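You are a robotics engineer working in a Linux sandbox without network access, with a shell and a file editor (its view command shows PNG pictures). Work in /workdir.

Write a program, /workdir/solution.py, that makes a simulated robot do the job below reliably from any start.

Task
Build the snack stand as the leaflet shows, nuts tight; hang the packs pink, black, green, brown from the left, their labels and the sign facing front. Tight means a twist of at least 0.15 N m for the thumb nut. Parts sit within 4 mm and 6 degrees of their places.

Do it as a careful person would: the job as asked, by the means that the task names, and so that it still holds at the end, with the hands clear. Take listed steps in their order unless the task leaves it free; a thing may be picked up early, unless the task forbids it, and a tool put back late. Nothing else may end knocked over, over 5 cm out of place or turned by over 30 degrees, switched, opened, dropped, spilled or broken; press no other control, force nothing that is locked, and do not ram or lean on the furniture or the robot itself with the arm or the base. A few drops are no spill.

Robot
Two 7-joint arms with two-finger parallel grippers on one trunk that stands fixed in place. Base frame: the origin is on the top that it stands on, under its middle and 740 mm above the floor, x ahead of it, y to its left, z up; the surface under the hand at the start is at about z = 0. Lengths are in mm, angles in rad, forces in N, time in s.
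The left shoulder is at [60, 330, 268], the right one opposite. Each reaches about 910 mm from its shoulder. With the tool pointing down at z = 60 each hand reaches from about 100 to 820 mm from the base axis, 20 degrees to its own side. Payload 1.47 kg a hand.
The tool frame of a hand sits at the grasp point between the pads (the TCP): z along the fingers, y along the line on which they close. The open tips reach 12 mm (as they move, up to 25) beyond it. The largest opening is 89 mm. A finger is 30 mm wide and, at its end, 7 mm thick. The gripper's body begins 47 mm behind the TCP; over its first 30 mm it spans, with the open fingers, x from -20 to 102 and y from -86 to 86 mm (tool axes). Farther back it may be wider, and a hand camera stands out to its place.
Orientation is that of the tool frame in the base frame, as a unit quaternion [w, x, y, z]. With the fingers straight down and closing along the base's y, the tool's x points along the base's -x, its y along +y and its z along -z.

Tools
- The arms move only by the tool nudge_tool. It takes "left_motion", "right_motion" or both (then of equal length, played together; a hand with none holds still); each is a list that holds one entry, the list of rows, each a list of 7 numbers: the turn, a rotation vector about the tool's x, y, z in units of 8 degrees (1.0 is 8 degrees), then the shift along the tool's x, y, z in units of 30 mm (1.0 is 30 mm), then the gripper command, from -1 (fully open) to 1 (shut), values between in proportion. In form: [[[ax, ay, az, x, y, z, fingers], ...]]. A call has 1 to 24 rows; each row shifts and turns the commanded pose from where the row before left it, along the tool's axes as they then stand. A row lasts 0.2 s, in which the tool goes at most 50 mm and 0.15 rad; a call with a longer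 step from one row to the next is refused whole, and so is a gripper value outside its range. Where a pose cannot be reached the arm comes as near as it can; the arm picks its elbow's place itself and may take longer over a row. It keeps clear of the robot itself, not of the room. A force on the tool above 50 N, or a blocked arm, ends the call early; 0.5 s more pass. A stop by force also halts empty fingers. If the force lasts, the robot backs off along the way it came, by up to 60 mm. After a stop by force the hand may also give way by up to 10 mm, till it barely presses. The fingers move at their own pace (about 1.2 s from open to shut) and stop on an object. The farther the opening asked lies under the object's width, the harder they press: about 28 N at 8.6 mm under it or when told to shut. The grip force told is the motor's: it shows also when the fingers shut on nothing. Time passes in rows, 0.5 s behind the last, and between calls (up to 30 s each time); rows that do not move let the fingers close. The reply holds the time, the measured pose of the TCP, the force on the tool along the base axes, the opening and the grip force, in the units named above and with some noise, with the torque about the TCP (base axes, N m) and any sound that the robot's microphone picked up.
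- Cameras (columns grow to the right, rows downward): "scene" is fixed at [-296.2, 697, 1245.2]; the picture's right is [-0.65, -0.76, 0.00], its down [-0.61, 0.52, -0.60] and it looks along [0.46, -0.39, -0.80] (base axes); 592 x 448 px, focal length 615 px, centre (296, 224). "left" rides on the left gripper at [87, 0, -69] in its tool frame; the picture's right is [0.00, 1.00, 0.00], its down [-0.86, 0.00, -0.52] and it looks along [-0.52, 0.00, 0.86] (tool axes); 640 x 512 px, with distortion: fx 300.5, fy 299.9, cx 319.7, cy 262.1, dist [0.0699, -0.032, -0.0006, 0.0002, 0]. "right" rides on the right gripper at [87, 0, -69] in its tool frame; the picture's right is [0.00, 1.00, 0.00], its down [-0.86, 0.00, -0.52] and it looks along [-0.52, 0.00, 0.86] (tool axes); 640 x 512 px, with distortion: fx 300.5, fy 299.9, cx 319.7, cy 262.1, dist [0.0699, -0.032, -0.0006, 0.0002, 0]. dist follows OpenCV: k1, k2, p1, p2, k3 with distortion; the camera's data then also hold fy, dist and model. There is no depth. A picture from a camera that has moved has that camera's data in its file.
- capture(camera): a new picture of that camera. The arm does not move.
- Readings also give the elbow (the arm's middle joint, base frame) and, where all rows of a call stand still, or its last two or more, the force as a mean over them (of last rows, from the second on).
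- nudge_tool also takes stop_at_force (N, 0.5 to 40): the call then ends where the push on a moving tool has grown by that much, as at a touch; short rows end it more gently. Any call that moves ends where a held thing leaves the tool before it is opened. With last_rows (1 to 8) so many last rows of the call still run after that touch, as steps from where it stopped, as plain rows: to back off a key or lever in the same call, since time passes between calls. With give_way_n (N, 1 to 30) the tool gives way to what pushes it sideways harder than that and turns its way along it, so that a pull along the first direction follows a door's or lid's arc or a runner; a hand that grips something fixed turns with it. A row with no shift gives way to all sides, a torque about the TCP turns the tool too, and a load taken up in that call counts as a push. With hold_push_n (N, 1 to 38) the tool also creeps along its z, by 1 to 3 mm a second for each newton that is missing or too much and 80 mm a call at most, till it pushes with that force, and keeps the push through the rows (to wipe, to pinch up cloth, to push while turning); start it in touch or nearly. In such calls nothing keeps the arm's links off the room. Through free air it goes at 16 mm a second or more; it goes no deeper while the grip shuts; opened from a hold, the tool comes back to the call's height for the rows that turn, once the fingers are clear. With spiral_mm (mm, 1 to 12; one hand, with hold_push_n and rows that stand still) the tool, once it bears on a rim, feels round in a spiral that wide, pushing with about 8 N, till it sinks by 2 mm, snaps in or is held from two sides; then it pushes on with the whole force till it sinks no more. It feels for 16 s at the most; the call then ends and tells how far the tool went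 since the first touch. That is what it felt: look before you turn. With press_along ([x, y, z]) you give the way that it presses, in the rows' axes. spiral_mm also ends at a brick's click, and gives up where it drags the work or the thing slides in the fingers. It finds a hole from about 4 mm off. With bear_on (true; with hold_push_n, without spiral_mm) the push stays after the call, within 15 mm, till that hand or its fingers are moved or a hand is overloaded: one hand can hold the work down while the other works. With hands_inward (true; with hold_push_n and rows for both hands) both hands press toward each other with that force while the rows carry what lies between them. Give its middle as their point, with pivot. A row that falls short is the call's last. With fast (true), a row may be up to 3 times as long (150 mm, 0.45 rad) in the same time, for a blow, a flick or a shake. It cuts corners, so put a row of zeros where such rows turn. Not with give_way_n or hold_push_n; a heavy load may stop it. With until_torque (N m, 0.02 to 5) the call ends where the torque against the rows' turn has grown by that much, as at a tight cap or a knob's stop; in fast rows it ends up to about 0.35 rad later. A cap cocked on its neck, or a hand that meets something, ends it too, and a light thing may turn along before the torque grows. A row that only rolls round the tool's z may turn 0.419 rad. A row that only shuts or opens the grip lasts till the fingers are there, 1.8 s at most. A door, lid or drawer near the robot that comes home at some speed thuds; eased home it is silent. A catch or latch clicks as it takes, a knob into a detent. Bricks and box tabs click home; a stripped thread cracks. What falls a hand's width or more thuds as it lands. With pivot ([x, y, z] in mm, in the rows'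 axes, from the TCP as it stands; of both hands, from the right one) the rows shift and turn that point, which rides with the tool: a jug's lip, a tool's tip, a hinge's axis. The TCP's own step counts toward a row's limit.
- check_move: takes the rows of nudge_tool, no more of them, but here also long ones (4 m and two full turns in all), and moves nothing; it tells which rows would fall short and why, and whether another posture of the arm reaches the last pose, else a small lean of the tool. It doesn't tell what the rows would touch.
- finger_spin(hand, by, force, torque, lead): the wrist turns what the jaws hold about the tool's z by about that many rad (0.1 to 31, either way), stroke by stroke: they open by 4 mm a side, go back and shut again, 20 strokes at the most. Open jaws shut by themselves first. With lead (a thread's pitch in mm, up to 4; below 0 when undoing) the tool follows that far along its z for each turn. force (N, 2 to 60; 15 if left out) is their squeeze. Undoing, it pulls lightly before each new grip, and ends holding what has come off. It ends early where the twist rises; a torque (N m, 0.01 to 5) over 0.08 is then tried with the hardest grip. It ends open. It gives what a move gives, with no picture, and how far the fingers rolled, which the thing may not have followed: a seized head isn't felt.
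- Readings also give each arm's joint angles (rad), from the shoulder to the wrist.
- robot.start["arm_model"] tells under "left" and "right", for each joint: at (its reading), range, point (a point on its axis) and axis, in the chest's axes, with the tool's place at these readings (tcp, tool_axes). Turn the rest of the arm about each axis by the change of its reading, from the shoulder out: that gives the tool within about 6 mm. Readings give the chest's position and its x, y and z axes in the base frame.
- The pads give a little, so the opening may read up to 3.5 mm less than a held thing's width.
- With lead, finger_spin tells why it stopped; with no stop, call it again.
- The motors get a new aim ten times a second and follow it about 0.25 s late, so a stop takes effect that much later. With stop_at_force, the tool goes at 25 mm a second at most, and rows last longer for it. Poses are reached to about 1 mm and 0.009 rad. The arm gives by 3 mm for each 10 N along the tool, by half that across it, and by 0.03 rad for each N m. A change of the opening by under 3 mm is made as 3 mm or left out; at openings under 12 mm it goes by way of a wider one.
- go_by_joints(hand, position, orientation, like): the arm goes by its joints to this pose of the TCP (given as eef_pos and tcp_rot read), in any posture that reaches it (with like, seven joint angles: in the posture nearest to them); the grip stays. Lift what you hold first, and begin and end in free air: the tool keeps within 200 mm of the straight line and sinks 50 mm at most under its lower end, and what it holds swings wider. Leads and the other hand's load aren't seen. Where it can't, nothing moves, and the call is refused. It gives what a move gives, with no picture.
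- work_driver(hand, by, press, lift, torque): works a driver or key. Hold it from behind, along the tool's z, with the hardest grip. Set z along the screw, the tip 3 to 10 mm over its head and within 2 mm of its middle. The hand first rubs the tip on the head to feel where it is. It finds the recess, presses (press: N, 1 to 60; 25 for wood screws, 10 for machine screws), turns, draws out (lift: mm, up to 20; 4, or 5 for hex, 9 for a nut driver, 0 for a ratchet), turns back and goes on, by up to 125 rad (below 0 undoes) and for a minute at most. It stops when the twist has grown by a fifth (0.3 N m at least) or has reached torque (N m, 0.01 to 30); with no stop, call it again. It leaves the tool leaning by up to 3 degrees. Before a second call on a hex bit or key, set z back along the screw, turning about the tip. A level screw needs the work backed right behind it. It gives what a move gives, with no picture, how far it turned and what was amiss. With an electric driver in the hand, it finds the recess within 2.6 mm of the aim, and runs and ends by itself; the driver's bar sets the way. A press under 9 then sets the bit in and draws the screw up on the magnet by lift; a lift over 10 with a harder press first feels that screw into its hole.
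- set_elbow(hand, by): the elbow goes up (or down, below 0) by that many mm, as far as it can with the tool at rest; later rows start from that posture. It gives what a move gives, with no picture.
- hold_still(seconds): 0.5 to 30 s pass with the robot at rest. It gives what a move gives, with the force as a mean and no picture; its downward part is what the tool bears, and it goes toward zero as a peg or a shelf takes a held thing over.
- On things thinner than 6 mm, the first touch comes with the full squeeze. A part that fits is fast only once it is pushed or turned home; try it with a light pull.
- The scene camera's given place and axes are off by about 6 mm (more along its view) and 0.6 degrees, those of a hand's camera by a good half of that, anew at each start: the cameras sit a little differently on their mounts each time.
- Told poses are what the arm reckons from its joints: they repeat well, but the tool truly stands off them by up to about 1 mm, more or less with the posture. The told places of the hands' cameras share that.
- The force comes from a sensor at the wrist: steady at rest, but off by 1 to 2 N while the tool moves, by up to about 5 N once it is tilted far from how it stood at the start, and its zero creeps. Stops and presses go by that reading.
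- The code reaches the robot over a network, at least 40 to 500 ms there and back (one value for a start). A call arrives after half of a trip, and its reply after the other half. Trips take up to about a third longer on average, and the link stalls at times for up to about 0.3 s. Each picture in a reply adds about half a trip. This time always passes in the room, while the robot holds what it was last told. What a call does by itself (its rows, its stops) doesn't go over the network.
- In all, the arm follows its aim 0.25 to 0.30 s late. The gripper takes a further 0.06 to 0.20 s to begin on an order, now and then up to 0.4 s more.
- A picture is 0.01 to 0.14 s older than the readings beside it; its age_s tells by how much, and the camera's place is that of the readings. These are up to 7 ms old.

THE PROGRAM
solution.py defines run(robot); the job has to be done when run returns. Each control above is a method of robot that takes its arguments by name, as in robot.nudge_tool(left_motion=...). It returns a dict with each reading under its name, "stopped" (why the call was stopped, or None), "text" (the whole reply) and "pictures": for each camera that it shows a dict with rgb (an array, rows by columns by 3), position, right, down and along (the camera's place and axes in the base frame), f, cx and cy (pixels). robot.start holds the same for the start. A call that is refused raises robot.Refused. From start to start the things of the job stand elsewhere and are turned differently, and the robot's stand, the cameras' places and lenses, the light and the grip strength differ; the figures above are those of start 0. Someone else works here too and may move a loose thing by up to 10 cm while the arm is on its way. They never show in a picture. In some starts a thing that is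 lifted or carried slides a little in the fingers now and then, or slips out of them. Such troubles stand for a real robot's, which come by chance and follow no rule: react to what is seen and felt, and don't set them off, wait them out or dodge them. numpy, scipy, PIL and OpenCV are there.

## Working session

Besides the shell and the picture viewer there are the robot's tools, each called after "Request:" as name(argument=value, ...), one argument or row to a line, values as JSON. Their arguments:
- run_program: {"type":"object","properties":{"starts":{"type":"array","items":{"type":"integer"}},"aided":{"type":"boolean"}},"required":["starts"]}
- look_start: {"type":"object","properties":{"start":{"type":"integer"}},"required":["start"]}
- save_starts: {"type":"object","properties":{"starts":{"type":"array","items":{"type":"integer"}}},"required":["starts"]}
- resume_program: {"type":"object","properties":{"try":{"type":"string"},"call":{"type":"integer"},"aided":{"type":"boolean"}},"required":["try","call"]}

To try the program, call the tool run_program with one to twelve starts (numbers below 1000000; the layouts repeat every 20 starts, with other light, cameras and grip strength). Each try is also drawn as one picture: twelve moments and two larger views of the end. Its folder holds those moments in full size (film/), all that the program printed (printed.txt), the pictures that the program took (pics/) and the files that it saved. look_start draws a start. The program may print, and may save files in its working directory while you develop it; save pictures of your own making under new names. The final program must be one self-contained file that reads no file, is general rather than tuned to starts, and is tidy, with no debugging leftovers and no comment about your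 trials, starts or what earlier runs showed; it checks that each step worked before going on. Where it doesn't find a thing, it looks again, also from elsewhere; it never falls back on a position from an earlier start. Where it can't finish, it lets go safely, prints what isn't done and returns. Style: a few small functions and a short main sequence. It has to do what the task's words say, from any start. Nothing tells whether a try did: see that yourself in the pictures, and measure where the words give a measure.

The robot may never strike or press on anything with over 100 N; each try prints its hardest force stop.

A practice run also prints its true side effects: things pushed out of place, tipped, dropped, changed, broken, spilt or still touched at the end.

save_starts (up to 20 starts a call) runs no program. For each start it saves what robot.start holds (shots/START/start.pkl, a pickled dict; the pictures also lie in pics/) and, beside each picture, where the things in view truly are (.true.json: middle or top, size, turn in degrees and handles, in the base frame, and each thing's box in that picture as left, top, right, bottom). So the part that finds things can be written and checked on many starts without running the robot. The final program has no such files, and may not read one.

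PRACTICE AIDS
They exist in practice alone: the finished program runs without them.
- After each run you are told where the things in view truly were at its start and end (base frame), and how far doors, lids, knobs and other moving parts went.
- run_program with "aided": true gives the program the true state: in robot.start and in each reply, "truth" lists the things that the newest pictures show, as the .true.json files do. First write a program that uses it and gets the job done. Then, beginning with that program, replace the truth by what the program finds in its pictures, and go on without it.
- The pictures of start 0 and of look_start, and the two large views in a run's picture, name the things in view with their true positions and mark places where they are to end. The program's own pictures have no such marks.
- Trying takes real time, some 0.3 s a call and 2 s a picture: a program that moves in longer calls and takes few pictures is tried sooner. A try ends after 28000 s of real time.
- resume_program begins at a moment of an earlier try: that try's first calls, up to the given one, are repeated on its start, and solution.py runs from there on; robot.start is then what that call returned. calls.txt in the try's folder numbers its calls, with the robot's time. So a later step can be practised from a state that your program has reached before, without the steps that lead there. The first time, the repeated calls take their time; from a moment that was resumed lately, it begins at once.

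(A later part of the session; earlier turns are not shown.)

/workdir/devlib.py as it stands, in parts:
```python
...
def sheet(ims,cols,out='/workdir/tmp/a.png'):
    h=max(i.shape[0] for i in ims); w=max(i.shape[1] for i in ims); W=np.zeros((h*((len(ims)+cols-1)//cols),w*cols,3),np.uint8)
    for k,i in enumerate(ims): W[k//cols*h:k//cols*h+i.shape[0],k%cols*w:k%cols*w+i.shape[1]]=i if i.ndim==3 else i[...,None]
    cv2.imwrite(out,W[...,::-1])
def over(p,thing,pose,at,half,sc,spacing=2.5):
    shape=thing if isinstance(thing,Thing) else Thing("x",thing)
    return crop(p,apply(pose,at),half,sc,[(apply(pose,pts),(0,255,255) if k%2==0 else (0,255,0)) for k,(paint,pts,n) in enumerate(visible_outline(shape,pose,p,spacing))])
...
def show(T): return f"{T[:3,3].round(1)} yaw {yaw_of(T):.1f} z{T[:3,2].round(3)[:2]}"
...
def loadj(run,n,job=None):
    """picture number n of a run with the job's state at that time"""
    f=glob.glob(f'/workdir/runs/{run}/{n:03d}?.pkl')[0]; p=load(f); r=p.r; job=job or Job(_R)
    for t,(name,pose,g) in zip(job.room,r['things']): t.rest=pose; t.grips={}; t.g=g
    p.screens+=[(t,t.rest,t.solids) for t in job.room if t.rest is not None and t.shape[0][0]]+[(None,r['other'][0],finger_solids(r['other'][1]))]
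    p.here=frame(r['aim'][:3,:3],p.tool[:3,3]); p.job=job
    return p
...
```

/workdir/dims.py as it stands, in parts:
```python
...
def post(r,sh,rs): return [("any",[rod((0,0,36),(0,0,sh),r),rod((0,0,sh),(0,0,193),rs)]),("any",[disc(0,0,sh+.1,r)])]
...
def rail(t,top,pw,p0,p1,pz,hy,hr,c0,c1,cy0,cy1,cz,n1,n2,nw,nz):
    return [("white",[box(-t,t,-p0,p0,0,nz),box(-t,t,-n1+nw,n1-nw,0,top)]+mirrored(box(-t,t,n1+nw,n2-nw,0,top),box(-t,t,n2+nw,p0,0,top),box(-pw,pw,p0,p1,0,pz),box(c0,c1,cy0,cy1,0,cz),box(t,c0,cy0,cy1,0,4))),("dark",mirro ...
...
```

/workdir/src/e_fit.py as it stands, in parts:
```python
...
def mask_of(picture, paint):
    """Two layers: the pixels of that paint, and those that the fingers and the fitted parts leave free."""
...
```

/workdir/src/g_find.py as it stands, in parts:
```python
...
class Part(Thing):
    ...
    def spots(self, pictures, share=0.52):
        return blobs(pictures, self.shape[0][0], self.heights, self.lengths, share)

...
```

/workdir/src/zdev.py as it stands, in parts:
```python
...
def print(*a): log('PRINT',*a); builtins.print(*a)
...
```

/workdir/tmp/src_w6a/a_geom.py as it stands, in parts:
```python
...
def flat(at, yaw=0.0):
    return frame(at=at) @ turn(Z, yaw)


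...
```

```bash
cd /workdir && W=165 ./lg 032_start154 "step 2" 75 | grep -v "round up"; grep -n "spot" runs/032_start154/log.txt | grep -E "rail|base|sign"
```

```text
-- step 2 set_rail
 #70 l nudge1 t182.8 p[215.5 103.2 233.6] y-0.0 z[-0.004 -0.004] w14.0/0 F[0.2 -0.3 0.1] M[0.04 0.02 0.] 
 #71 l go_by t185.8 p[365.5 -125.8 159.5] y88.2 z[-0.004 -0.001] w14.0/0 F[-0.2 -0.1 0.1] [1. 0.3 0. 1.8 -0. 1. -0.6] 
 #72 l go_by t187.1 p[365.5 -125.7 100.1] y88.1 z[-0.004 -0.001] w14.0/0 F[-0.1 -0.1 0.5] [1. 0.4 -0. 1.9 0. 0.8 -0.6] 
 #73 picture 073l
 * rail check [368.1 -31.5 14.] y-1.8 z[-0.005 0.] 0.85 [-0.394 -0.855 0.048 0.005 -0.26 0.036]
 #74 l nudge4 t189.5 p[365.6 -126.5 80.1] y88.1 z[0.003 0.003] w14.0/0 F[-0.1 -0.2 0.5] M[0.03 -0.02 0.01] saf6 
 #75 l nudge9 t192.2 p[365.2 -126.3 54.8] y88.1 z[0.003 0.003] w14.0/0 F[0.3 0.1 0.] M[-0.02 0.04 0.01] saf6 
 #76 l nudge1 t193.9 p[365.5 -125.9 54.5] y88.1 z[0.003 0.003] w6.0/28 F[0. 0. 0.5] M[0.04 0.03 0.05] 
 #77 l nudge8 t196.5 p[365.8 -127.1 87.5] y88.1 z[0.003 -0.] w6.0/27 F[-0.1 -0.3 -0.9] M[-0.07 -0.01 0.] 
 #78 l nudge9 t199.3 p[365.2 -126.8 256.2] y88.1 z[0.001 0.001] w6.0/27 F[-0.1 -0.3 -0.6] M[-0.06 -0.01 0.01] 
 #79 l go_by t201.9 p[365. -126.7 315.6] y88.1 z[0.001 0.001] w6.0/27 F[0.1 -0.2 -1.1] [1. 0.2 0. 1.5 -0. 1.4 -0.6] 
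 #80 l go_by t204.5 p[359.3 -23.4 341.4] y170.8 z[0.06 0.027] w6.0/27 F[-0.1 -0.3 -0.6] [0.9 -0.1 -0. 1.8 -0.1 1.4 0.8] 
 #81 l go_by t205.9 p[411.9 -9.5 386.3] y-168.4 z[0.029 0.013] w6.0/28 F[-0.1 -0.2 -0.9] [0.9 0. -0.1 1.5 -0. 1.6 1.] 
 #82 l go_by t207.6 p[321.6 -63.5 335.] y-158.4 z[0.015 0.009] w6.0/27 F[0.3 -0.4 -0.5] [1. -0. 0. 1.8 -0. 1.4 1.4] 
 #83 l go_by t209.1 p[307.7 -15. 356.2] y-138.1 z[0.017 0.011] w9.2/28 F[0.3 3.8 -0.7] [0.9 -0.2 0. 1.9 -0. 1.5 1.7] 
 #84 l go_by t210.8 p[256.6 29.6 323.2] y-108.4 z[0.001 0.006] w18.0/28 F[8.1 16. 0.9] M[0.21 -0.1 -1.02] [1.1 -0.4 -0.1 2.2 -0. 1.4 2.3] the right upper arm leant o
 #85 l go_by t212.4 p[226.6 17.6 341.7] y-88.5 z[0.004 0.03] w30.4/28 F[13.7 30.4 2.3] M[0.72 -0.19 -1.61] [1.1 -0.4 0. 2.1 -0. 1.5 2.7] the right upper arm leant on
 #86 l go_by t213.7 p[220.7 11.8 281.2] y-89.0 z[-0.004 0.007] w29.6/28 F[3.4 15.7 -1.3] M[-0.08 -0.08 -1.47] [1. -0.4 0. 2.3 0. 1.3 2.7] the right upper arm leant o
 #87 picture 087l
 * rail in hand [225.8 -83.8 241.5] y-175.8 z[0.035 0.019] 0.17 [-0.106 -0.423 0.091 2.083 -0.948 -0.827]
 * rail slid? [223.4 -65.1 206.1] y-176.8 z[0.03 -0.221] 0.17 [6.469 -0.526 13.834 1.001 12.872 0.283]
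 #88 l nudge1 t217.5 p[220.4 10.9 280.6] y-89.8 z[0.031 0.023] w28.8/28 F[2.7 12.8 -1.6] M[0.08 -0.13 -1.37] the right upper arm leant on something, up to 14 N | har
 #89 r nudge1 t219.6 p[160. -330. 599.5] y119.6 z[0. -0.] w14.4/0 F[-0.2 0. 0.3] M[0. -0.02 -0.01] the right upper arm leant on something, up to 11 N | hardest press
 #90 r go_by t222.1 p[229.6 -183.9 327.7] y93.3 z[-0.004 -0.007] w14.4/0 F[0. -0.2 0.3] [0.6 -0.9 0.1 2.4 0. 1.6 2.2] hardest press of base, trunk or arm so far: 33 
 #91 picture 091r
 * rail check [223.9 -86.1 242.1] y-177.9 z[-0.002 -0.001] 0.28 [0.533 -2.823 0.085 -0.072 0.109 -1.275]
PRINT rail: the rail is not where it was
 #92 r nudge12 t226.1 p[230.3 -183.8 388.8] y93.3 z[-0.001 -0.004] w14.4/0 F[0. 0. 0.1] M[-0.01 0.02 -0.01] saf10 hardest press of base, trunk or arm so far: 33 N
 #93 l nudge12 t229.4 p[219.4 7. 327.7] y-87.6 z[0.034 0.018] w6.0/27 F[0.3 -0.3 -0.7] M[0.11 0.05 0.01] saf12 hardest press of base, trunk or arm so far: 33 N
 #94 r go_by t231.6 p[159.7 -330.4 599.5] y120.1 z[0.006 0.003] w14.4/0 F[0. 0.2 0.2] [0.4 -0.7 -0.1 1.3 -0.1 2.5 1.3] hardest press of base, trunk or arm so far: 33
 #95 l go_by t233.0 p[219.6 5.5 283.5] y-87.6 z[0.034 0.015] w6.0/28 F[0.1 0.4 -0.3] [1.1 -0.4 0.1 2.3 -0. 1.3 2.7] hardest press of base, trunk or arm so far: 33 N
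 #96 picture 096l
 * rail in hand [224.8 -87.2 241.4] y-177.4 z[-0.026 -0.009] 0.47 [1.947 0.252 0.094 -1.535 0.435 0.758]
 * rail slid? [225.3 -83. 239.6] y-177.5 z[-0.053 0.12] 0.63 [10.549 0.296 14.757 -2.824 -7.046 0.745]
 #97 l nudge2 t236.7 p[219.9 -6.8 296.6] y-86.8 z[-0.017 0.139] w6.0/28 F[0. -0.3 -1.3] M[0.1 -0.01 0.] hardest press of base, trunk or arm so far: 33 N
 #98 r nudge1 t237.8 p[160. -329.7 599.9] y120.1 z[0.004 -0.] w14.4/0 F[-0.1 -0.1 0.2] M[0.01 0. 0.] hardest press of base, trunk or arm so far: 33 N
 #99 r go_by t240.3 p[230.1 -183.5 327.7] y93.4 z[-0.001 -0.004] w14.4/0 F[0. -0.3 0.2] [0.6 -0.9 0. 2.4 0. 1.6 2.2] hardest press of base, trunk or arm so far: 33 N
 #100 picture 100r
 * rail check [224.1 -88.9 242.] y-176.8 z[0.014 0.003] 0.49 [0.448 -0.016 0.05 0.109 -0.794 -0.182]
 #101 r nudge4 t242.7 p[230.3 -183.5 308.5] y93.5 z[-0.014 -0.] w14.4/0 F[-0.1 -0.2 0.4] M[0.04 0. 0.] saf6 hardest press of base, trunk or arm so far: 33 N
 #102 r nudge9 t245.4 p[230. -183.5 283.2] y93.5 z[-0.014 -0.] w14.4/0 F[0.1 -0.1 0.1] M[0.02 0.03 0.] saf6 hardest press of base, trunk or arm so far: 33 N
 #103 r nudge1 t247.1 p[229.8 -183.6 283.2] y93.1 z[-0.011 -0.] w6.0/27 F[-0.5 -0.3 0.1] M[0.05 -0.05 0.08] hardest press of base, trunk or arm so far: 33 N
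 #104 l nudge1 t248.2 p[219.9 -6.5 296.6] y-86.8 z[-0.018 0.138] w6.0/28 F[0.5 -0.1 -0.6] M[0.07 0.06 0.01] hardest press of base, trunk or arm so far: 33 N
 #104 r nudge1 t248.2 p[229.9 -183.6 283.2] y93.1 z[-0.011 -0.] w6.0/27 F[-0.6 -0.2 0.2] M[0.03 -0.07 0.09] hardest press of base, trunk or arm so far: 33 N
 #105 l nudge3 t249.7 p[189.9 -6.9 266.6] y-86.8 z[-0.018 0.138] w6.0/28 F[0.8 -0.8 0.1] M[-0.12 -0.01 0.02] hardest press of base, trunk or arm so far: 33 N
 #105 r nudge3 t249.7 p[199.7 -184.2 252.8] y93.1 z[-0.014 0.002] w6.0/27 F[-0.4 0.1 0.2] M[0.16 0.09 0.1] hardest press of base, trunk or arm so far: 33 N
 #106 picture 106l
 * rail in hand [194.7 -89.6 213.9] y-176.6 z[-0.009 0.015] 0.59 [0.656 -0.145 -0.378 -0.46 -0.903 -0.037]
 * rail slid? [193.8 -81.9 211.3] y-176.7 z[0.007 0.015] 0.64 [7.902 0.368 3.163 0.451 -0.808 0.114]
 * post check [216.3 103.2 5.9] y0.0 z[-0.004 -0.003] 0.8 [0.364 0.38 0.005 0.215 0.12 0.]
 #107 picture 107r
 * rail in hand [194.2 -86.5 222.8] y-177.3 z[0.026 -0.096] 0.2 [0.736 0.231 -1.699 -0.434 -5.719 0.514]
 * rail slid? [194.2 -103.5 220.9] y-177.0 z[0.042 0.119] 0.39 [8.723 -0.918 -20.033 -2.003 6.583 0.064]
 * post check [238.7 -277.5 6.1] y0.0 z[-0.003 0.] 0.78 [0.223 -0.484 0.003 0.011 -0.052 0.001]
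 * rims [215.543 102.644 198.992] [238.749 -264.866 198.992] 368.24
 #108 l nudge2 t255.6 p[222.9 -3.9 266.3] y-86.6 z[-0.032 0.132] w6.0/28 F[-0.7 0.5 -0.4] M[-0.14 -0.04 -0.12] hardest press of base, trunk or arm so far: 33 N
 #108 r nudge2 t255.6 p[233.1 -181. 254.] y93.5 z[-0.018 -0.008] w6.0/27 F[0.6 -1.6 0.3] M[0.3 0.03 0.05] hardest press of base, trunk or arm so far: 33 N
 #109 l nudge20 t260.5 p[222.8 -3.9 248.6] y-86.7 z[-0.027 0.138] w6.0/28 F[0.2 -2.3 1.5] M[0.29 0. -0.03] saf3.5 hardest press of base, trunk or arm so far: 33 N
 #109 r nudge20 t260.5 p[233.1 -180.9 234.9] y93.4 z[-0.018 0.001] w6.0/27 F[-0.3 1.7 1.8] M[0.46 0.03 0.09] saf3.5 hardest press of base, trunk or arm so far: 33 N
 * enter 0.04
 #110 l nudge1 t261.6 p[220.9 7.7 248.9] y-86.5 z[-0.028 0.13] w6.0/27 F[0.2 -1.6 -0.6] M[0.04 0. -0.01] hardest press of base, trunk or arm so far: 33 N
 #110 r nudge1 t261.6 p[231.3 -169.6 236.1] y93.5 z[-0.02 -0.003] w6.0/27 F[-0.5 1. 0.8] M[0.29 -0.04 0.05] hardest press of base, trunk or arm so far: 33 N
 #111 l nudge11 t263.4 p[221.6 8. 248.7] y-86.7 z[-0.028 0.133] w6.0/28 F[-0.3 -0.6 -0.8] M[0.08 -0.01 -0.05] saf3.5 stopped in row 5 (left hand): F
 #111 r nudge11 t263.4 p[231.9 -169.3 234.8] y93.5 z[-0.018 -0.002] w6.0/27 F[0. 0.1 1.1] M[0.29 -0.01 0.01] saf3.5 stopped in row 5 (left hand): F
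 * enter 9.42
 #112 l nudge1 t264.5 p[221.2 8.1 250.6] y-86.6 z[-0.028 0.13] w6.0/28 F[-0.2 -0.6 -1.3] M[0.04 -0.01 -0.03] hardest press of base, trunk or arm so far: 33 N
 #112 r nudge1 t264.5 p[231.9 -169.4 237.4] y93.5 z[-0.02 -0.003] w6.0/28 F[0.1 0. 1.] M[0.24 -0.01 0.01] hardest press of base, trunk or arm so far: 33 N
 #113 l nudge1 t265.6 p[221.2 7.7 251.1] y-86.3 z[-0.027 0.132] w6.0/28 F[-0.2 -1.6 -1.3] M[0.04 -0.02 -0.13] hardest press of base, trunk or arm so far: 33 N
 #113 r nudge1 t265.6 p[232.6 -169.5 237.4] y93.6 z[-0.018 -0.002] w6.0/27 F[0.1 1.3 1.] M[0.22 0.02 0.11] hardest press of base, trunk or arm so far: 33 N
 #114 l nudge15 t268.1 p[221.8 7.9 247.6] y-86.2 z[-0.027 0.132] w6.0/27 F[-0.5 -0.4 1.1] M[0.05 0. -0.11] saf3.5 stopped in row 8 (left hand): F
 #114 r nudge15 t268.1 p[232.9 -169.6 232.2] y93.6 z[-0.021 -0.002] w6.0/28 F[0.4 0.2 0.6] M[0.3 0.01 0.03] saf3.5 stopped in row 8 (left hand): F
 * enter 8.32
 #115 l nudge1 t269.2 p[221.6 7.9 249.9] y-86.2 z[-0.028 0.13] w6.0/28 F[-0.7 -0.3 -0.8] M[-0.02 -0.03 -0.11] hardest press of base, trunk or arm so far: 33 N
 #115 r nudge1 t269.2 p[232.5 -169.3 235.4] y93.6 z[-0.023 -0.004] w6.0/27 F[0.2 -0.1 0.3] M[0.18 -0.02 0.04] hardest press of base, trunk or arm so far: 33 N
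23:    * base spot 2 [249.  -85.7  -0. ] y-176.6 z[0. 0.] 0.9
25:    * rail spot 2 [368.5 -30.7  14. ] y-1.8 z[-0. -0.] 0.88
26:    * sign spot 1 [433.1 -32.2   5.1] y-1.8 z[-0.029 -0.003] 0.75
273:    * base spot 2 [249.2 -86.6  -0. ] y-176.5 z[0. 0.] 0.81
275:    * rail spot 0 [0. 0. 0.] y0.0 z[0. 0.] 0.0
276:    * rail spot 2 [209.6 -15.3  14. ] y-171.4 z[ 0. -0.] 0.75
277:    * sign spot 1 [433.6 -32.7   4.8] y-1.8 z[-0.034  0.003] 0.79
320:    * base spot 2 [248.9 -86.4  -0. ] y-176.6 z[-0. -0.] 0.85
322:    * rail spot 0 [0. 0. 0.] y0.0 z[0. 0.] 0.0
323:    * rail spot 0 [0. 0. 0.] y0.0 z[0. 0.] 0.0
324:    * sign spot 1 [433.  -32.2   5.7] y-1.8 z[-0.034 -0.008] 0.76
```

```bash
cd /workdir && W=170 ./lg 032_start141 | grep -v "round up" | tail -28 | cut -c1-150; cat > tmp/t1.py <<'E'
from devlib import *
run='032_start141'
fs=sorted(glob.glob(f'runs/{run}/*r.pkl'))
ps=[loadj(run,int(os.path.basename(f)[:3])) for f in fs]
sheet([p.rgb[::-1,::-1] for p in ps[-2:]]+[mask_of(p,'black')[::-1,::-1,0].astype(np.uint8)*255 for p in ps[-2:]],2)
for t in ps[-1].r['truth']:
    if 'pack' in t['name']: print(t['name'],t['centre'],t['yaw'],t['tilt'])
E
./py tmp/t1.py
```

```text
 * rail spot 2 [362.4 -54.4 14.] y-177.9 z[-0. 0.] 0.9
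 * sign spot 1 [432.3 -30.2 4.9] y4.1 z[-0.03 -0.001] 0.79
 * leaflet spot 16 [493.7 308.3 6.] y-1.7 z[0.499 -0.01] 0.97
 #23 r go_by t81.5 p[340.3 -386. 315.6] y-180.0 z[-0.403 0.002] w88.8/0 F[1.1 -0.3 1.4] [-0.2 -0.3 0. 2.1 -0.1 1.8 -0.1] 
 #24 picture 024r
 #25 r go_by t85.8 p[205. -422.7 316.2] y29.7 z[0.354 0.205] w88.8/0 F[0.1 -0.1 -0.9] [-1. -1.2 -0.1 2.7 0.3 1.7 1.7] 
 #26 picture 026r
 #27 r go_by t89.6 p[159.7 -330.2 599.8] y120.1 z[0.001 -0.003] w88.8/0 F[0.2 0.1 -0.4] [-0. -0.6 0. 1.3 0. 2.4 1.] 
 * pink pack spot 1 [306.9 -396. 136.3] y-10.1 z[-0.008 0.001] 0.81
 * black pack spot 2 [179.8 -374. 135.2] y-23.2 z[0.008 -0.005] 0.28
 * black pack spot 1 [186.8 -375.4 137.] y-7.4 z[0.004 0.022] 0.43
Traceback (most recent call last):
 File "solution.py", line 5, in run
 try: _run(robot)
 ~~~~^^^^^^^
 File "/workdir/exp.py", line 2, in run
 drive(robot)
 ~~~~~^^^^^^^
 File "/workdir/src/zdev.py", line 62, in drive
 else: job=Job(robot); survey(job); checkpoint(job,'s0')
 ~~~~~~^^^^^
 File "/workdir/src/i_job.py", line 56, in survey
 find_packs(job, [pack for pack in job.packs if not pack.fitted], pictures[-3:])
 ~~~~~~~~~~^^^^^^^^^^^^^^^^^^^^^^^^^^^^^^^^^^^^^^^^^^^^^^^^^^^^^^^^^^^^^^^^^^^^^
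 File "/workdir/src/i_job.py", line 69, in find_packs
 raise Failed(f"the {pack.name} is not to be seen")
<run_path>.Failed: the black pack is not to be seen

pink wafer hang pack [306.0, -396.0, 77.0] -100.0 0
spiral biscuit hang pack [184.0, -375.0, 77.0] -100.0 0
green wafer hang pack [367.0, -406.0, 77.0] -100.0 0
chocolate wafer hang pack [245.0, -386.0, 77.0] -100.0 0
```

View /workdir/tmp/a.png

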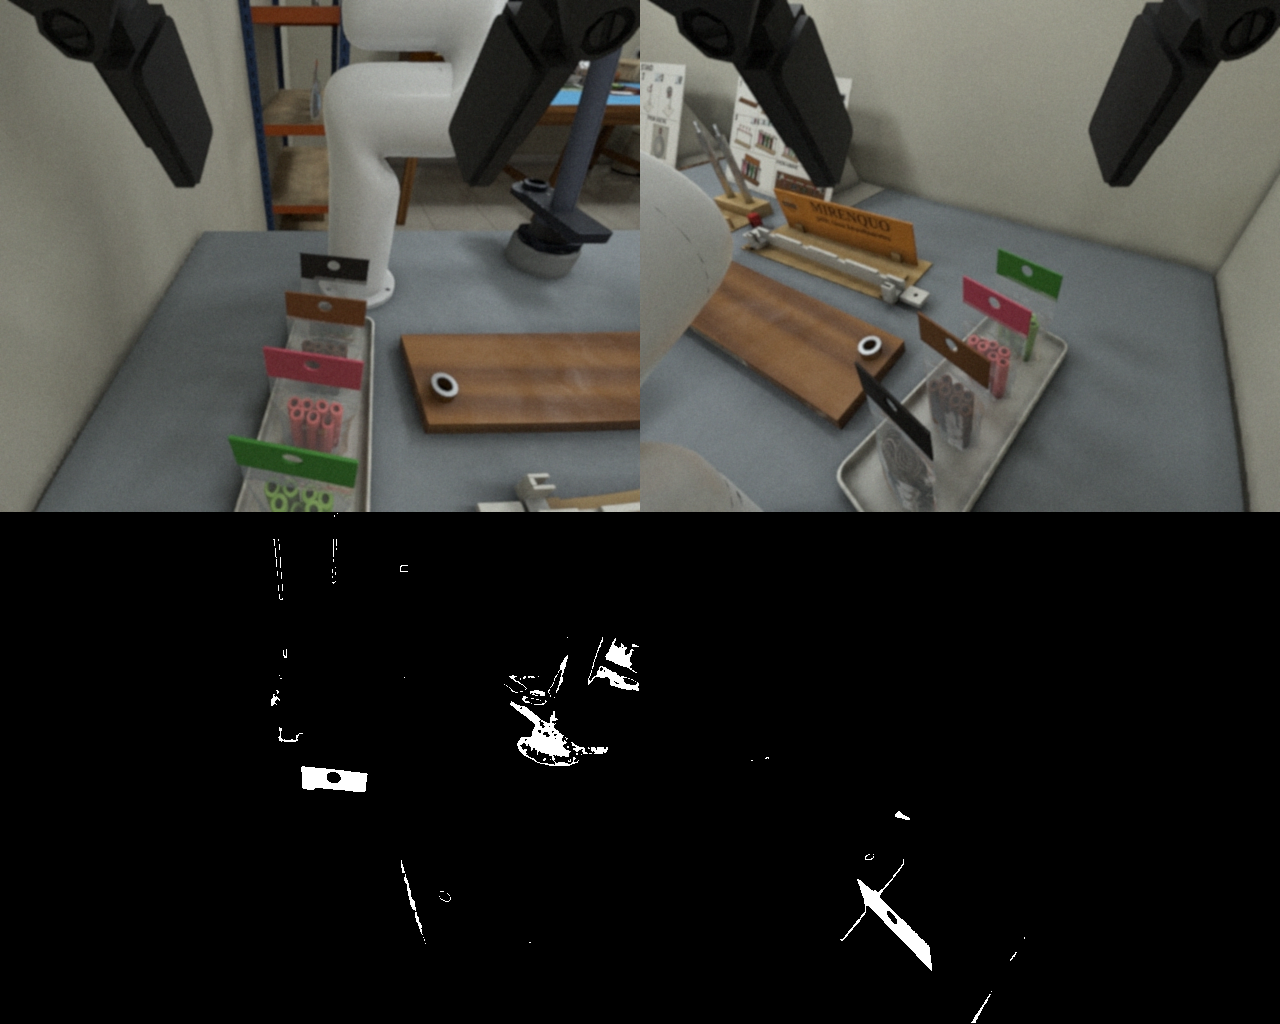

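```bash
cd /workdir && cat > tmp/t1.py <<'E'
from devlib import *
run='032_start141'
ps=[loadj(run,n) for n in (24,26)]
job=ps[0].job; pk=job.packs[1]
for sh in (0.52,0.3):
    for s in pk.spots(ps,sh): print(sh,show(s))
T=flat((184,-375,136.5),-10)
for pp in (ps,ps[:1],ps[1:]):
    P,sc=fit(pk,T,pp,pk.slack); print(show(P),sc)
P,sc=fit(pk,T,ps,pk.slack)
sheet([over(p,pk,P,(0,0,-5),(50,45),5) for p in ps],2)
E
./py tmp/t1.py
```

```text
0.52 [ 183.1 -375.8    0. ] yaw -37.2 z[0. 0.]
0.52 [ 106.4 -105.     0. ] yaw 4.1 z[0. 0.]
0.3 [ 191.4 -373.4    0. ] yaw 14.0 z[0. 0.]
[ 184.4 -374.8  135.1] yaw -9.9 z[-0.02  0.01] 0.8503025804230274
[ 186.1 -375.   136.3] yaw -10.7 z[-0.01 -0.  ] 0.8294613823687699
[ 184.2 -374.7  136.2] yaw -10.0 z[-0.01  0.01] 0.7923681942829575
```

View /workdir/tmp/a.png

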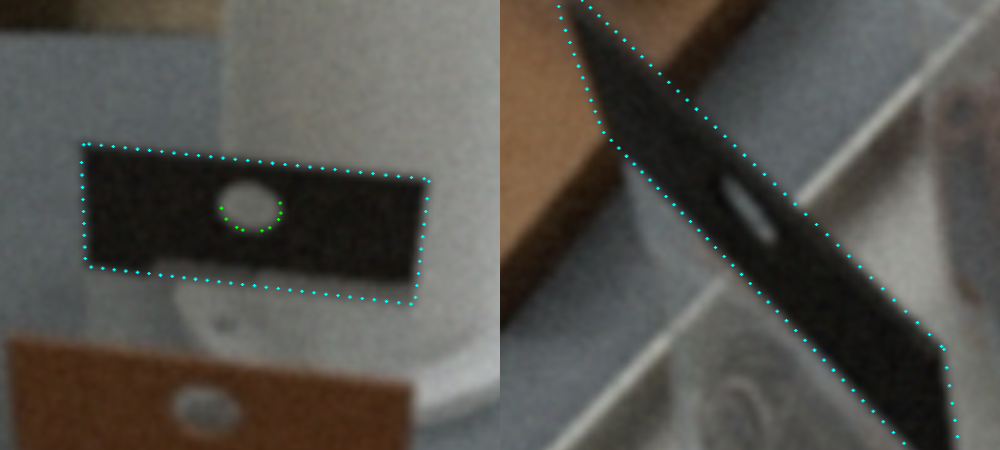

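```bash
cd /workdir && for s in 142 146; do grep -n -B6 "PRINT thumb nut" runs/032_start$s/log.txt | grep -E "picture|check|in hand" | cut -c1-170; done; grep -n "post check" runs/032_start146/log.txt | cut -c1-150
```

```text
231-  #143 picture 143l
232-    * thumb nut in hand [ 307.  -335.3  235.1] y120.0 z[-0.001  0.007] 0.81 [ 0.028 -0.064  0.98   0.04  -0.374  0.04 ]
233-    * post check [ 310.1 -322.8    5.6] y0.0 z[-0.003  0.006] 0.32 [ 0.4    0.266 -0.001 -0.314 -0.074 -0.   ]
237-  #146 picture 146l
238-    * thumb nut in hand [ 306.9 -335.6  236.5] y120.0 z[-0.002  0.013] 0.82 [-0.186 -0.023  0.352 -0.077 -0.705  0.059]
239-    * post check [ 309.9 -322.8    5.6] y0.0 z[-0.002  0.005] 0.33 [ 0.256  0.311 -0.001 -0.291 -0.013 -0.   ]
188-  #116 picture 116l
189-    * thumb nut in hand [211.7 183.4 236.2] y-140.1 z[-0.001  0.   ] 0.65 [-0.288  0.077  0.726  0.038  0.115  0.118]
191-    * post check [223.9 162.1   6. ] y0.0 z[ 0.002 -0.001] 0.0 [0. 0. 0. 0. 0. 0.]
195-  #119 picture 119l
196-    * thumb nut in hand [211.9 183.5 236.1] y-140.1 z[-0.003  0.001] 0.65 [-0.254  0.025  0.237  0.127  0.183  0.125]
198-    * post check [223.9 162.1   6. ] y0.0 z[ 0.002 -0.001] 0.0 [0. 0. 0. 0. 0. 0.]
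202-  #122 picture 122l
203-    * thumb nut in hand [211.3 183.7 236.9] y-140.1 z[-0.002  0.006] 0.68 [-0.469  0.088  0.068 -0.054  0.42   0.103]
205-    * post check [223.9 162.1   6. ] y0.0 z[ 0.002 -0.001] 0.0 [0. 0. 0. 0. 0. 0.]
50:    * post check [431.9 335.3   3.3] y-10.4 z[-0.003 -0.002] 0.68 [ 2.541  0.472 -0.734  0.144 -0.172 -0.   ]
54:    * post check [431.4 334.8   3.2] y-10.4 z[-0.003  0.002] 0.73 [-0.444 -0.612 -0.032 -0.249 -0.033  0.   ]
73:    * post check [223.7 162.    6. ] y0.0 z[-0.004 -0.001] 0.85 [-0.061 -0.281 -0.024  0.034 -0.228  0.   ]
80:    * post check [418.8 272.4   3.8] y-10.4 z[ 0.006 -0.   ] 0.71 [ 0.959  0.214 -0.249 -0.046  0.335 -0.   ]
84:    * post check [419.4 272.5   3.8] y-10.4 z[ 0.001 -0.001] 0.7 [ 0.594  0.227  0.011  0.1   -0.256  0.   ]
102:    * post check [ 271.9 -214.8    6. ] y-0.0 z[-0.004 -0.001] 0.73 [ 0.143 -0.344 -0.003  0.052 -0.203 -0.   ]
132:    * post check [223.9 162.1   6. ] y0.0 z[ 0.002 -0.001] 0.54 [ 0.258  0.113 -0.001  0.004  0.315  0.001]
135:    * post check [ 271.9 -214.7    6. ] y0.0 z[-0.001 -0.002] 0.7 [0.011 0.106 0.005 0.048 0.14  0.   ]
191:    * post check [223.9 162.1   6. ] y0.0 z[ 0.002 -0.001] 0.0 [0. 0. 0. 0. 0. 0.]
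198:    * post check [223.9 162.1   6. ] y0.0 z[ 0.002 -0.001] 0.0 [0. 0. 0. 0. 0. 0.]
205:    * post check [223.9 162.1   6. ] y0.0 z[ 0.002 -0.001] 0.0 [0. 0. 0. 0. 0. 0.]
```

```bash
cd /workdir && cat > tmp/t1.py <<'E'
from devlib import *
ims=[]
for run,n,k in (('032_start142',143,1),('032_start146',116,0),('032_start152',120,0),('032_start152',145,1)):
    p=loadj(run,n); post=p.job.posts[k]
    ims.append(over(p,post,post.rest,(0,0,195),(95,95),2))
sheet(ims,4)
E
./py tmp/t1.py; grep -h -A2 "thumb nut in hand" runs/032_start*/log.txt | grep "post check" | cut -c1-130
```

```text
    * post check [295.5  57.7   6.1] y0.0 z[0.001 0.003] 0.52 [-0.536 -0.043 -0.001 -0.105  0.094  0.   ]
    * post check [ 310.1 -322.8    5.6] y0.0 z[-0.003  0.006] 0.32 [ 0.4    0.266 -0.001 -0.314 -0.074 -0.   ]
    * post check [ 309.9 -322.8    5.6] y0.0 z[-0.002  0.005] 0.33 [ 0.256  0.311 -0.001 -0.291 -0.013 -0.   ]
    * post check [ 309.2 -322.7    5.6] y-0.0 z[0.002 0.004] 0.46 [-0.463  0.383 -0.001 -0.193  0.216 -0.   ]
    * post check [300.  141.    6.1] y0.0 z[-0.003  0.002] 0.69 [-0.005  0.08  -0.001 -0.143 -0.218 -0.   ]
    * post check [ 315.7 -239.     5.8] y-0.0 z[0. 0.] 0.48 [-0.037  0.242 -0.001 -0.179  0.22  -0.   ]
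    * post check [223.9 162.1   6. ] y0.0 z[ 0.002 -0.001] 0.0 [0. 0. 0. 0. 0. 0.]
    * post check [223.9 162.1   6. ] y0.0 z[ 0.002 -0.001] 0.0 [0. 0. 0. 0. 0. 0.]
    * post check [223.9 162.1   6. ] y0.0 z[ 0.002 -0.001] 0.0 [0. 0. 0. 0. 0. 0.]
    * post check [275.9 175.7   6. ] y0.0 z[0.002 0.001] 0.75 [-0.16  -0.233 -0.002 -0.07   0.092 -0.   ]
    * post check [ 252.2 -203.2    6.2] y-0.0 z[-0.002 -0.   ] 0.49 [-0.04   0.108  0.    -0.064 -0.012  0.   ]
    * post check [271.2  57.6   6. ] y0.0 z[0.001 0.002] 0.59 [-0.001  0.057 -0.    -0.103  0.145 -0.   ]
    * post check [ 262.7 -324.5    5.6] y0.0 z[-0.021  0.013] 0.45 [ 3.928 -1.4   -0.001 -0.8   -0.997 -0.   ]
    * post check [269.3 163.5   5.9] y0.0 z[-0.003  0.003] 0.56 [ 0.318  0.385 -0.    -0.031 -0.093  0.   ]
    * post check [ 263.  -216.4    5.9] y-0.0 z[-0.005 -0.   ] 0.57 [ 0.741 -0.13  -0.001 -0.052 -0.119 -0.   ]
    * post check [246.  120.3   6.1] y0.0 z[0.001 0.002] 0.66 [-0.313 -0.343 -0.001 -0.262  0.091 -0.   ]
    * post check [ 239.8 -259.2    6.1] y0.0 z[0.003 0.002] 0.5 [ 0.129  0.38  -0.001 -0.282  0.13  -0.   ]
    * post check [326.2 182.2   5.9] y-0.0 z[-0.    -0.004] 0.58 [-0.055 -0.324 -0.001  0.243 -0.036  0.   ]
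    * post check [ 328.5 -198.4    5.9] y-0.0 z[-0.003 -0.003] 0.61 [ 0.459 -0.123  0.    -0.03   0.042 -0.   ]
```

View /workdir/tmp/a.png

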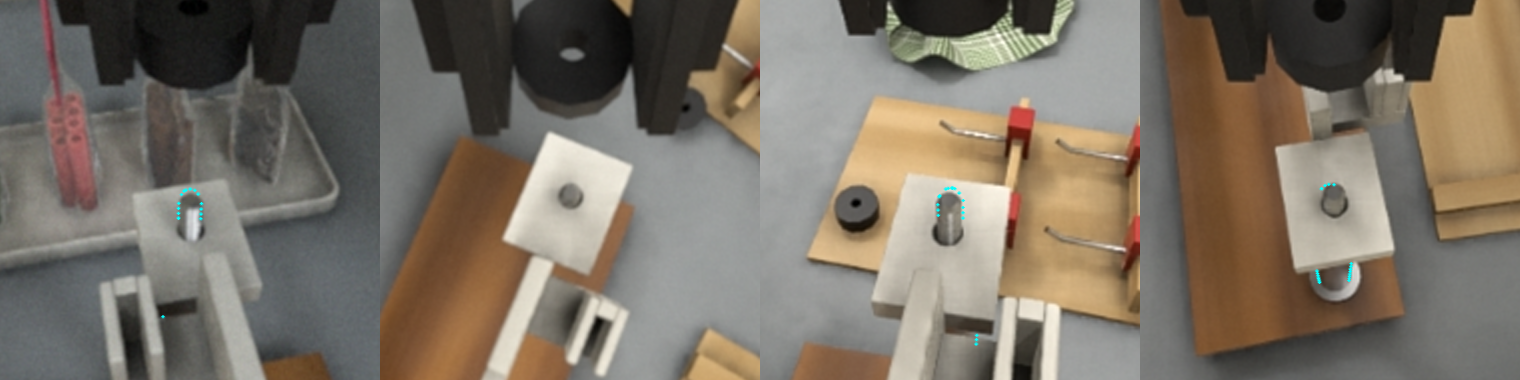

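```bash
cd /workdir && W=165 ./lg 032_start147 "step 7" 75 | grep -v -E "go_by|round up" | head -52
```

```text
-- step 7 set_hook
 #222 picture 222l
 #224 picture 224l
 #226 picture 226l
 #227 l nudge1 t669.8 p[269.1 358.7 183.4] y0.1 z[0.154 -0.002] w26.4/0 F[-0.3 -0.2 -0.1] M[0.04 -0.02 0.01] 
 * plan seat 0 14.6 [272.1 356.8 49.8] y-90.1 z[-0.023 0.019] [271.8 114.1 219.5] y-93.7 z[0.001 0.002]
 #228 l nudge1 t671.4 p[269.1 358.7 183.3] y0.1 z[0.154 -0.002] w23.7/0 F[-0.3 -0.1 -0.2] M[0.03 -0.03 0.01] 
 #230 picture 230l
 * hook check [271.3 357.4 10.9] y0.5 z[0.024 -0.022] 0.77 [0.084 -0.168 0.011 0.176 0.085 0.597]
 #231 l nudge5 t676.7 p[271.7 356.7 74.8] y90.3 z[-0.024 0.021] w23.7/0 F[-0.5 0.1 -0.3] M[0. -0.06 0.] saf6 
 #232 l nudge9 t679.2 p[271.7 355.9 49.7] y90.3 z[-0.027 0.021] w23.7/0 F[-0.1 0. -0.3] M[0.01 -0.02 0.] saf6 
 #233 l nudge1 t680.6 p[272. 356.1 49.8] y90.3 z[-0.024 0.021] w15.2/28 F[-0.3 0.1 -0.2] M[-0.01 -0.06 0.] 
 #234 l nudge6 t682.5 p[272.3 356.3 74.1] y90.3 z[-0.024 0.021] w15.2/28 F[-0.4 -0.1 -0.6] M[0.03 -0.05 0.] 
 #235 l nudge2 t683.8 p[271.9 356.1 115.1] y90.3 z[-0.026 0.023] w15.2/28 F[-0.8 -0.1 -0.4] M[0.03 -0.09 0.01] 
 #238 picture 238l
 * hook in hand [273.3 138.1 225.8] y-3.8 z[-0.002 0.017] 0.6 [0.111 -0.027 -0.485 0.102 1.076 0.142]
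 * hook slid? [273.4 139.3 224.2] y-1.6 z[-0.014 0.044] 0.62 [-2.121 0.462 1.154 0.837 2.588 -2.019]
 * rail check [265.4 -9.2 177.8] y-3.8 z[-0.001 -0.002] 0.79 [1.46 5.441 0.214 0.018 -0.006 -0.186]
 #239 l nudge1 t689.2 p[273.3 119.3 264.] y86.4 z[-0.001 0.021] w15.2/28 F[-0.4 -0.6 -0.3] M[0.09 -0.05 0.01] 
 #240 l nudge23 t694.5 p[273.5 120. 226.] y86.4 z[0.001 0.02] w15.2/27 F[0. 0. 1.2] M[-0.01 0.01 0.] saf3.5 
 * enter -1.29
 #241 l nudge1 t695.4 p[274.4 120.6 226.5] y86.4 z[-0.001 0.021] w15.2/28 F[0.1 0.1 -0.4] M[0. 0.02 0.] 
 #242 l nudge10 t697.2 p[274.5 120.3 225.8] y86.4 z[0.001 0.02] w15.2/28 F[-0.3 0.2 -0.1] M[-0.02 -0.02 0.] saf3.5 stopped in row 5 (left hand): F
 * enter 6.51
 #243 l nudge1 t698.1 p[274.2 120.5 228.9] y86.4 z[0.001 0.02] w15.2/29 F[-0.3 -0.1 -0.2] M[0.03 -0.04 0.] 
 #244 l nudge1 t699.0 p[273.4 119.8 228.6] y86.4 z[0.001 0.02] w15.2/28 F[-0.4 -0.2 -0.4] M[0.03 -0.05 0.] 
 #245 l nudge12 t700.9 p[273.8 119.4 225.7] y86.4 z[0.001 0.02] w15.2/28 F[-0.3 -0.1 0.1] M[0.03 -0.03 0.01] saf3.5 stopped in row 6 (left hand): F
 * enter 6.41
 #246 l nudge1 t701.9 p[273.9 119.4 229.1] y86.4 z[0.001 0.02] w15.2/28 F[-0.4 0. -0.4] M[0.01 -0.06 0.] 
 #247 l nudge1 t702.8 p[274.4 121.3 228.7] y86.4 z[0.001 0.02] w15.2/27 F[-0.4 -0.3 -0.4] M[0.06 -0.06 0.] 
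 #248 l nudge12 t704.9 p[274.4 121.9 225.9] y86.4 z[0.001 0.02] w15.2/28 F[-0.4 0.3 0.3] M[0. -0.04 0.01] saf3.5 stopped in row 7 (left hand): F
 * enter 6.6
 #249 l nudge1 t705.8 p[274.3 121.6 228.8] y86.4 z[0.001 0.02] w15.2/28 F[-0.4 -0.2 -0.4] M[0.04 -0.04 0.] 
 #250 l nudge1 t706.7 p[273.8 118.7 228.7] y86.4 z[0.001 0.02] w15.2/28 F[-0.4 -0.2 -0.4] M[0.04 -0.05 0.01] 
 #251 l nudge12 t708.7 p[274.2 118.6 225.9] y86.4 z[0.001 0.02] w14.7/28 F[-0.4 0.2 0.1] M[0.02 -0.04 0.01] saf3.5 stopped in row 6 (left hand): F
 * enter 6.61
 #252 l nudge1 t709.6 p[274. 119. 229.1] y86.4 z[0.001 0.02] w14.7/28 F[-0.5 0.1 -0.4] M[-0.01 -0.06 0.] 
 #253 l nudge1 t710.5 p[274. 122.9 228.4] y86.4 z[0.001 0.02] w14.7/28 F[-0.3 -0.2 -0.4] M[0.03 -0.04 0.] 
 #254 l nudge12 t712.5 p[274.4 122.4 225.7] y86.4 z[0.001 0.02] w14.7/28 F[-0.1 0.2 0.2] M[0. -0.01 0.01] saf3.5 stopped in row 6 (left hand): F
 * enter 6.4
 #255 l nudge1 t713.5 p[273.9 123.3 228.6] y86.4 z[0.001 0.02] w14.7/28 F[-0.6 -0.2 -0.7] M[0.04 -0.08 0.] 
 #256 l nudge1 t714.4 p[273.4 117.8 228.9] y86.2 z[0.001 0.02] w14.7/28 F[-0.6 -0.1 -0.1] M[0.02 -0.07 0.] 
 #257 l nudge12 t716.4 p[274.1 117.6 225.7] y86.4 z[0.001 0.02] w14.7/28 F[-0.4 -0.2 0.2] M[0.06 -0.04 0.] saf3.5 stopped in row 7 (left hand): F
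 * enter 6.41
 #258 l nudge1 t717.3 p[273.8 117.8 228.9] y86.4 z[0.001 0.02] w14.7/28 F[-0.3 -0.1 -0.3] M[0.01 -0.04 0.] 
 #259 l nudge1 t718.3 p[273.9 124.4 228.4] y86.4 z[0.001 0.02] w14.7/28 F[-0.2 -0.2 -0.3] M[0.04 -0.02 0.01] 
 #260 l nudge12 t720.4 p[274.5 123.7 225.4] y86.4 z[0.001 0.02] w14.7/28 F[-0.4 0.1 0.5] M[0.03 -0.04 0.01] saf3.5 stopped in row 7 (left hand): F
 * enter 6.1
 #261 l nudge1 t721.3 p[274.3 123.8 228.9] y86.4 z[0.001 0.02] w14.7/28 F[-0.3 -0.5 -0.3] M[0.07 -0.04 0.01] 
 #262 l nudge1 t722.2 p[273.7 116.7 228.8] y86.4 z[-0.001 0.021] w14.7/27 F[0. -0.1 -0.2] M[0.02 0.01 0.01] 
 #263 l nudge12 t724.3 p[274.1 116.7 225.9] y86.4 z[0.001 0.02] w14.7/28 F[-0.3 0. 0.] M[0.04 -0.03 0.] saf3.5 stopped in row 7 (left hand): F
 * enter 6.61
```

```bash
cd /workdir && grep -n -E "rail check|base spot" runs/032_start147/log.txt | cut -c1-150; cat > tmp/t1.py <<'E'
from devlib import *
ims=[]
run='032_start147'
for n in (238,):
    p=loadj(run,n); job=p.job
    for t in p.r['truth']:
        if any(k in t['name'] for k in('rail','base','post')): print(n,t['name'],t['centre'],t['yaw'],t.get('tilt'))
    R,sc=fit(job.rail,job.rail.rest,[p],STANDING,reaches=(10,6,4,2.5,2)); print(show(job.rail.rest),show(R),sc)
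    ims=[over(p,job.rail,T,(0,140,15),(130,150),2.5) for T in (job.rail.rest,R)]
sheet(ims,2)
E
./py tmp/t1.py; grep -h "rail check" runs/032_start1{42,43,48,49,51,52}/log.txt | awk '{print}' | sed -E 's/.*\] ([0-9.]+) \[/\1 [/' | tr -s ' ' | cut -c1-32 | paste - - - - 
```

```text
23:    * base spot 2 [241.7 -12.3   0. ] y-3.6 z[-0.  0.] 0.9
112:    * rail check [368.  -21.3  14.1] y0.5 z[-0.002 -0.   ] 0.88 [-0.177  0.398  0.084  0.014 -0.098 -0.079]
114:    * rail check [367.5 -22.   14.2] y0.7 z[-0.003 -0.002] 0.82 [-0.496 -0.671  0.097  0.094 -0.054  0.197]
155:    * rail check [263.6 -14.6 177.6] y-3.7 z[-0.001 -0.002] 0.84 [ 0.026 -1.998 -0.408  0.107 -0.067  0.085]
351:    * rail check [265.4  -9.2 177.8] y-3.8 z[-0.001 -0.002] 0.79 [ 1.46   5.441  0.214  0.018 -0.006 -0.186]
397:    * rail check [265.6  -9.  177.8] y-3.8 z[ 0.001 -0.002] 0.75 [0.202 0.241 0.008 0.001 0.154 0.053]
444:    * rail check [265.7 -10.6 177.8] y-3.8 z[ 0.006 -0.003] 0.75 [ 0.192 -1.599 -0.056 -0.004  0.278 -0.033]
517:    * base spot 2 [241.9 -11.7  -0. ] y-3.7 z[-0. -0.] 0.83
238 stand base [242.0, -12.0, 18.0] -94.0 0
238 post [277.0, 176.0, 103.0] -166.0 0
238 post [252.0, -203.0, 103.0] -166.0 0
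238 notched rail [271.0, -15.0, 193.0] -94.0 0
[263.6 -14.6 177.6] yaw -3.7 z[-0. -0.] [265.4  -9.2 177.8] yaw -3.8 z[-0. -0.] 0.7858905746157849
0.82 [-2.797 -0.299 0.062 -0.006	0.85 [ 1.424 -0.974 0.408 0.101 	0.84 [ 0.908 -1.323 0.437 -0.047	0.83 [-0.179 0.856 -0.075 -0.001
0.86 [-0.087 -0.266 0.005 -0. -0	0.91 [-0.102 -0.063 0.021 -0.002	0.73 [ 0.186 0.028 -0.074 0.012 	0.84 [-1.376 0.406 -0.016 -0.001
0.83 [-0.265 -0.832 -0.033 0.005	0.78 [ 0.608 1.006 -0.069 -0.006	0.82 [ 0.224 -1.276 -0.052 0.003	0.79 [-0.365 0.856 -0.038 -0.004
0.82 [ 0.374 -1.021 0.05 -0.004 	0.86 [-3.221 -1.078 0.204 0.008 	0.79 [-0.625 -0.373 0.028 0.091 	0.84 [-0.254 -1.044 -0.581 0.009
0.76 [1.814 2.201 0.045 0.003 0.	0.88 [-0.168 -2.579 0.073 -0.004	0.88 [ 0.237 0.171 0.043 0.006 0	0.79 [-0.14 -0.266 0.005 0. -0.1
0.81 [-1.556 1.015 0.008 0.001 -	0.77 [-0.502 -0.898 0.018 0. 0.0	0.8 [ 1.022 0.987 0.021 0. -0.00	0.77 [ 0.266 -0.965 0.054 -0.003
0.8 [-0.322 1.132 -0.002 -0.002 	0.74 [ 0.128 -1.028 0.036 -0.002	0.82 [-0.149 0.618 0.108 -0.012 	0.87 [-0.564 -1.087 -0.061 -0.08
0.78 [ 0.446 -1.433 -0.938 -0.1 	0.75 [ 2.709 3.081 0.114 0.009 0	0.88 [ 0.412 -2.806 0.211 -0.015	0.89 [-1.959 0.073 0.029 0.003 0
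0.82 [ 0.021 0.369 -0.024 0.002 	0.82 [-0.366 -0.087 0.772 -0.209	0.86 [-0.593 -0.302 -0.476 0.239	0.86 [ 0.707 -1.702 -0.162 0.163
0.82 [ 0.2 0.262 0.068 0.006 0.0	0.91 [ 0.021 -1.339 0.208 -0.014	0.83 [-0.005 0.221 0.021 -0.002 	0.83 [-0.223 0.277 -0.006 0.001 
0.8 [ 0.449 -0.289 -0.484 0.222 	0.82 [ 0.158 -1.446 0.424 0.036 	0.78 [ 0.139 -1.063 -0.813 0.21 	0.83 [ 0.791 0.047 0.077 -0.028 
0.89 [ 0.24 -0.856 0.094 -0.005 	0.87 [ 0.013 -0.335 -0.01 0.002 	0.65 [ 1.302 1.203 -0.3 0.01 -0.	0.87 [ 0.722 0.489 0.119 -0.002 
0.85 [-0.997 -0.827 -0.554 -0.15	0.77 [-0.444 -1.133 -0.565 -0.13	0.88 [ 0.735 0.745 0.444 -0.014 	0.87 [-0.5 -0.445 0.007 0. 0.263
0.94 [ 0.955 0.021 0.011 -0.002 	0.78 [-0.314 -0.106 -0.032 0.007	0.8 [-3.954 0.74 0.056 0.002 -0.	0.74 [-0.923 -1.131 -0.075 0.01 
0.82 [ 0.779 1.007 0.016 -0.001 	0.75 [-1.162 -1.223 0.017 -0. 0.	0.81 [ 1.043 1.28 -0.006 -0.003 	0.73 [-1.399 -1.708 0.02 0.001 0
```

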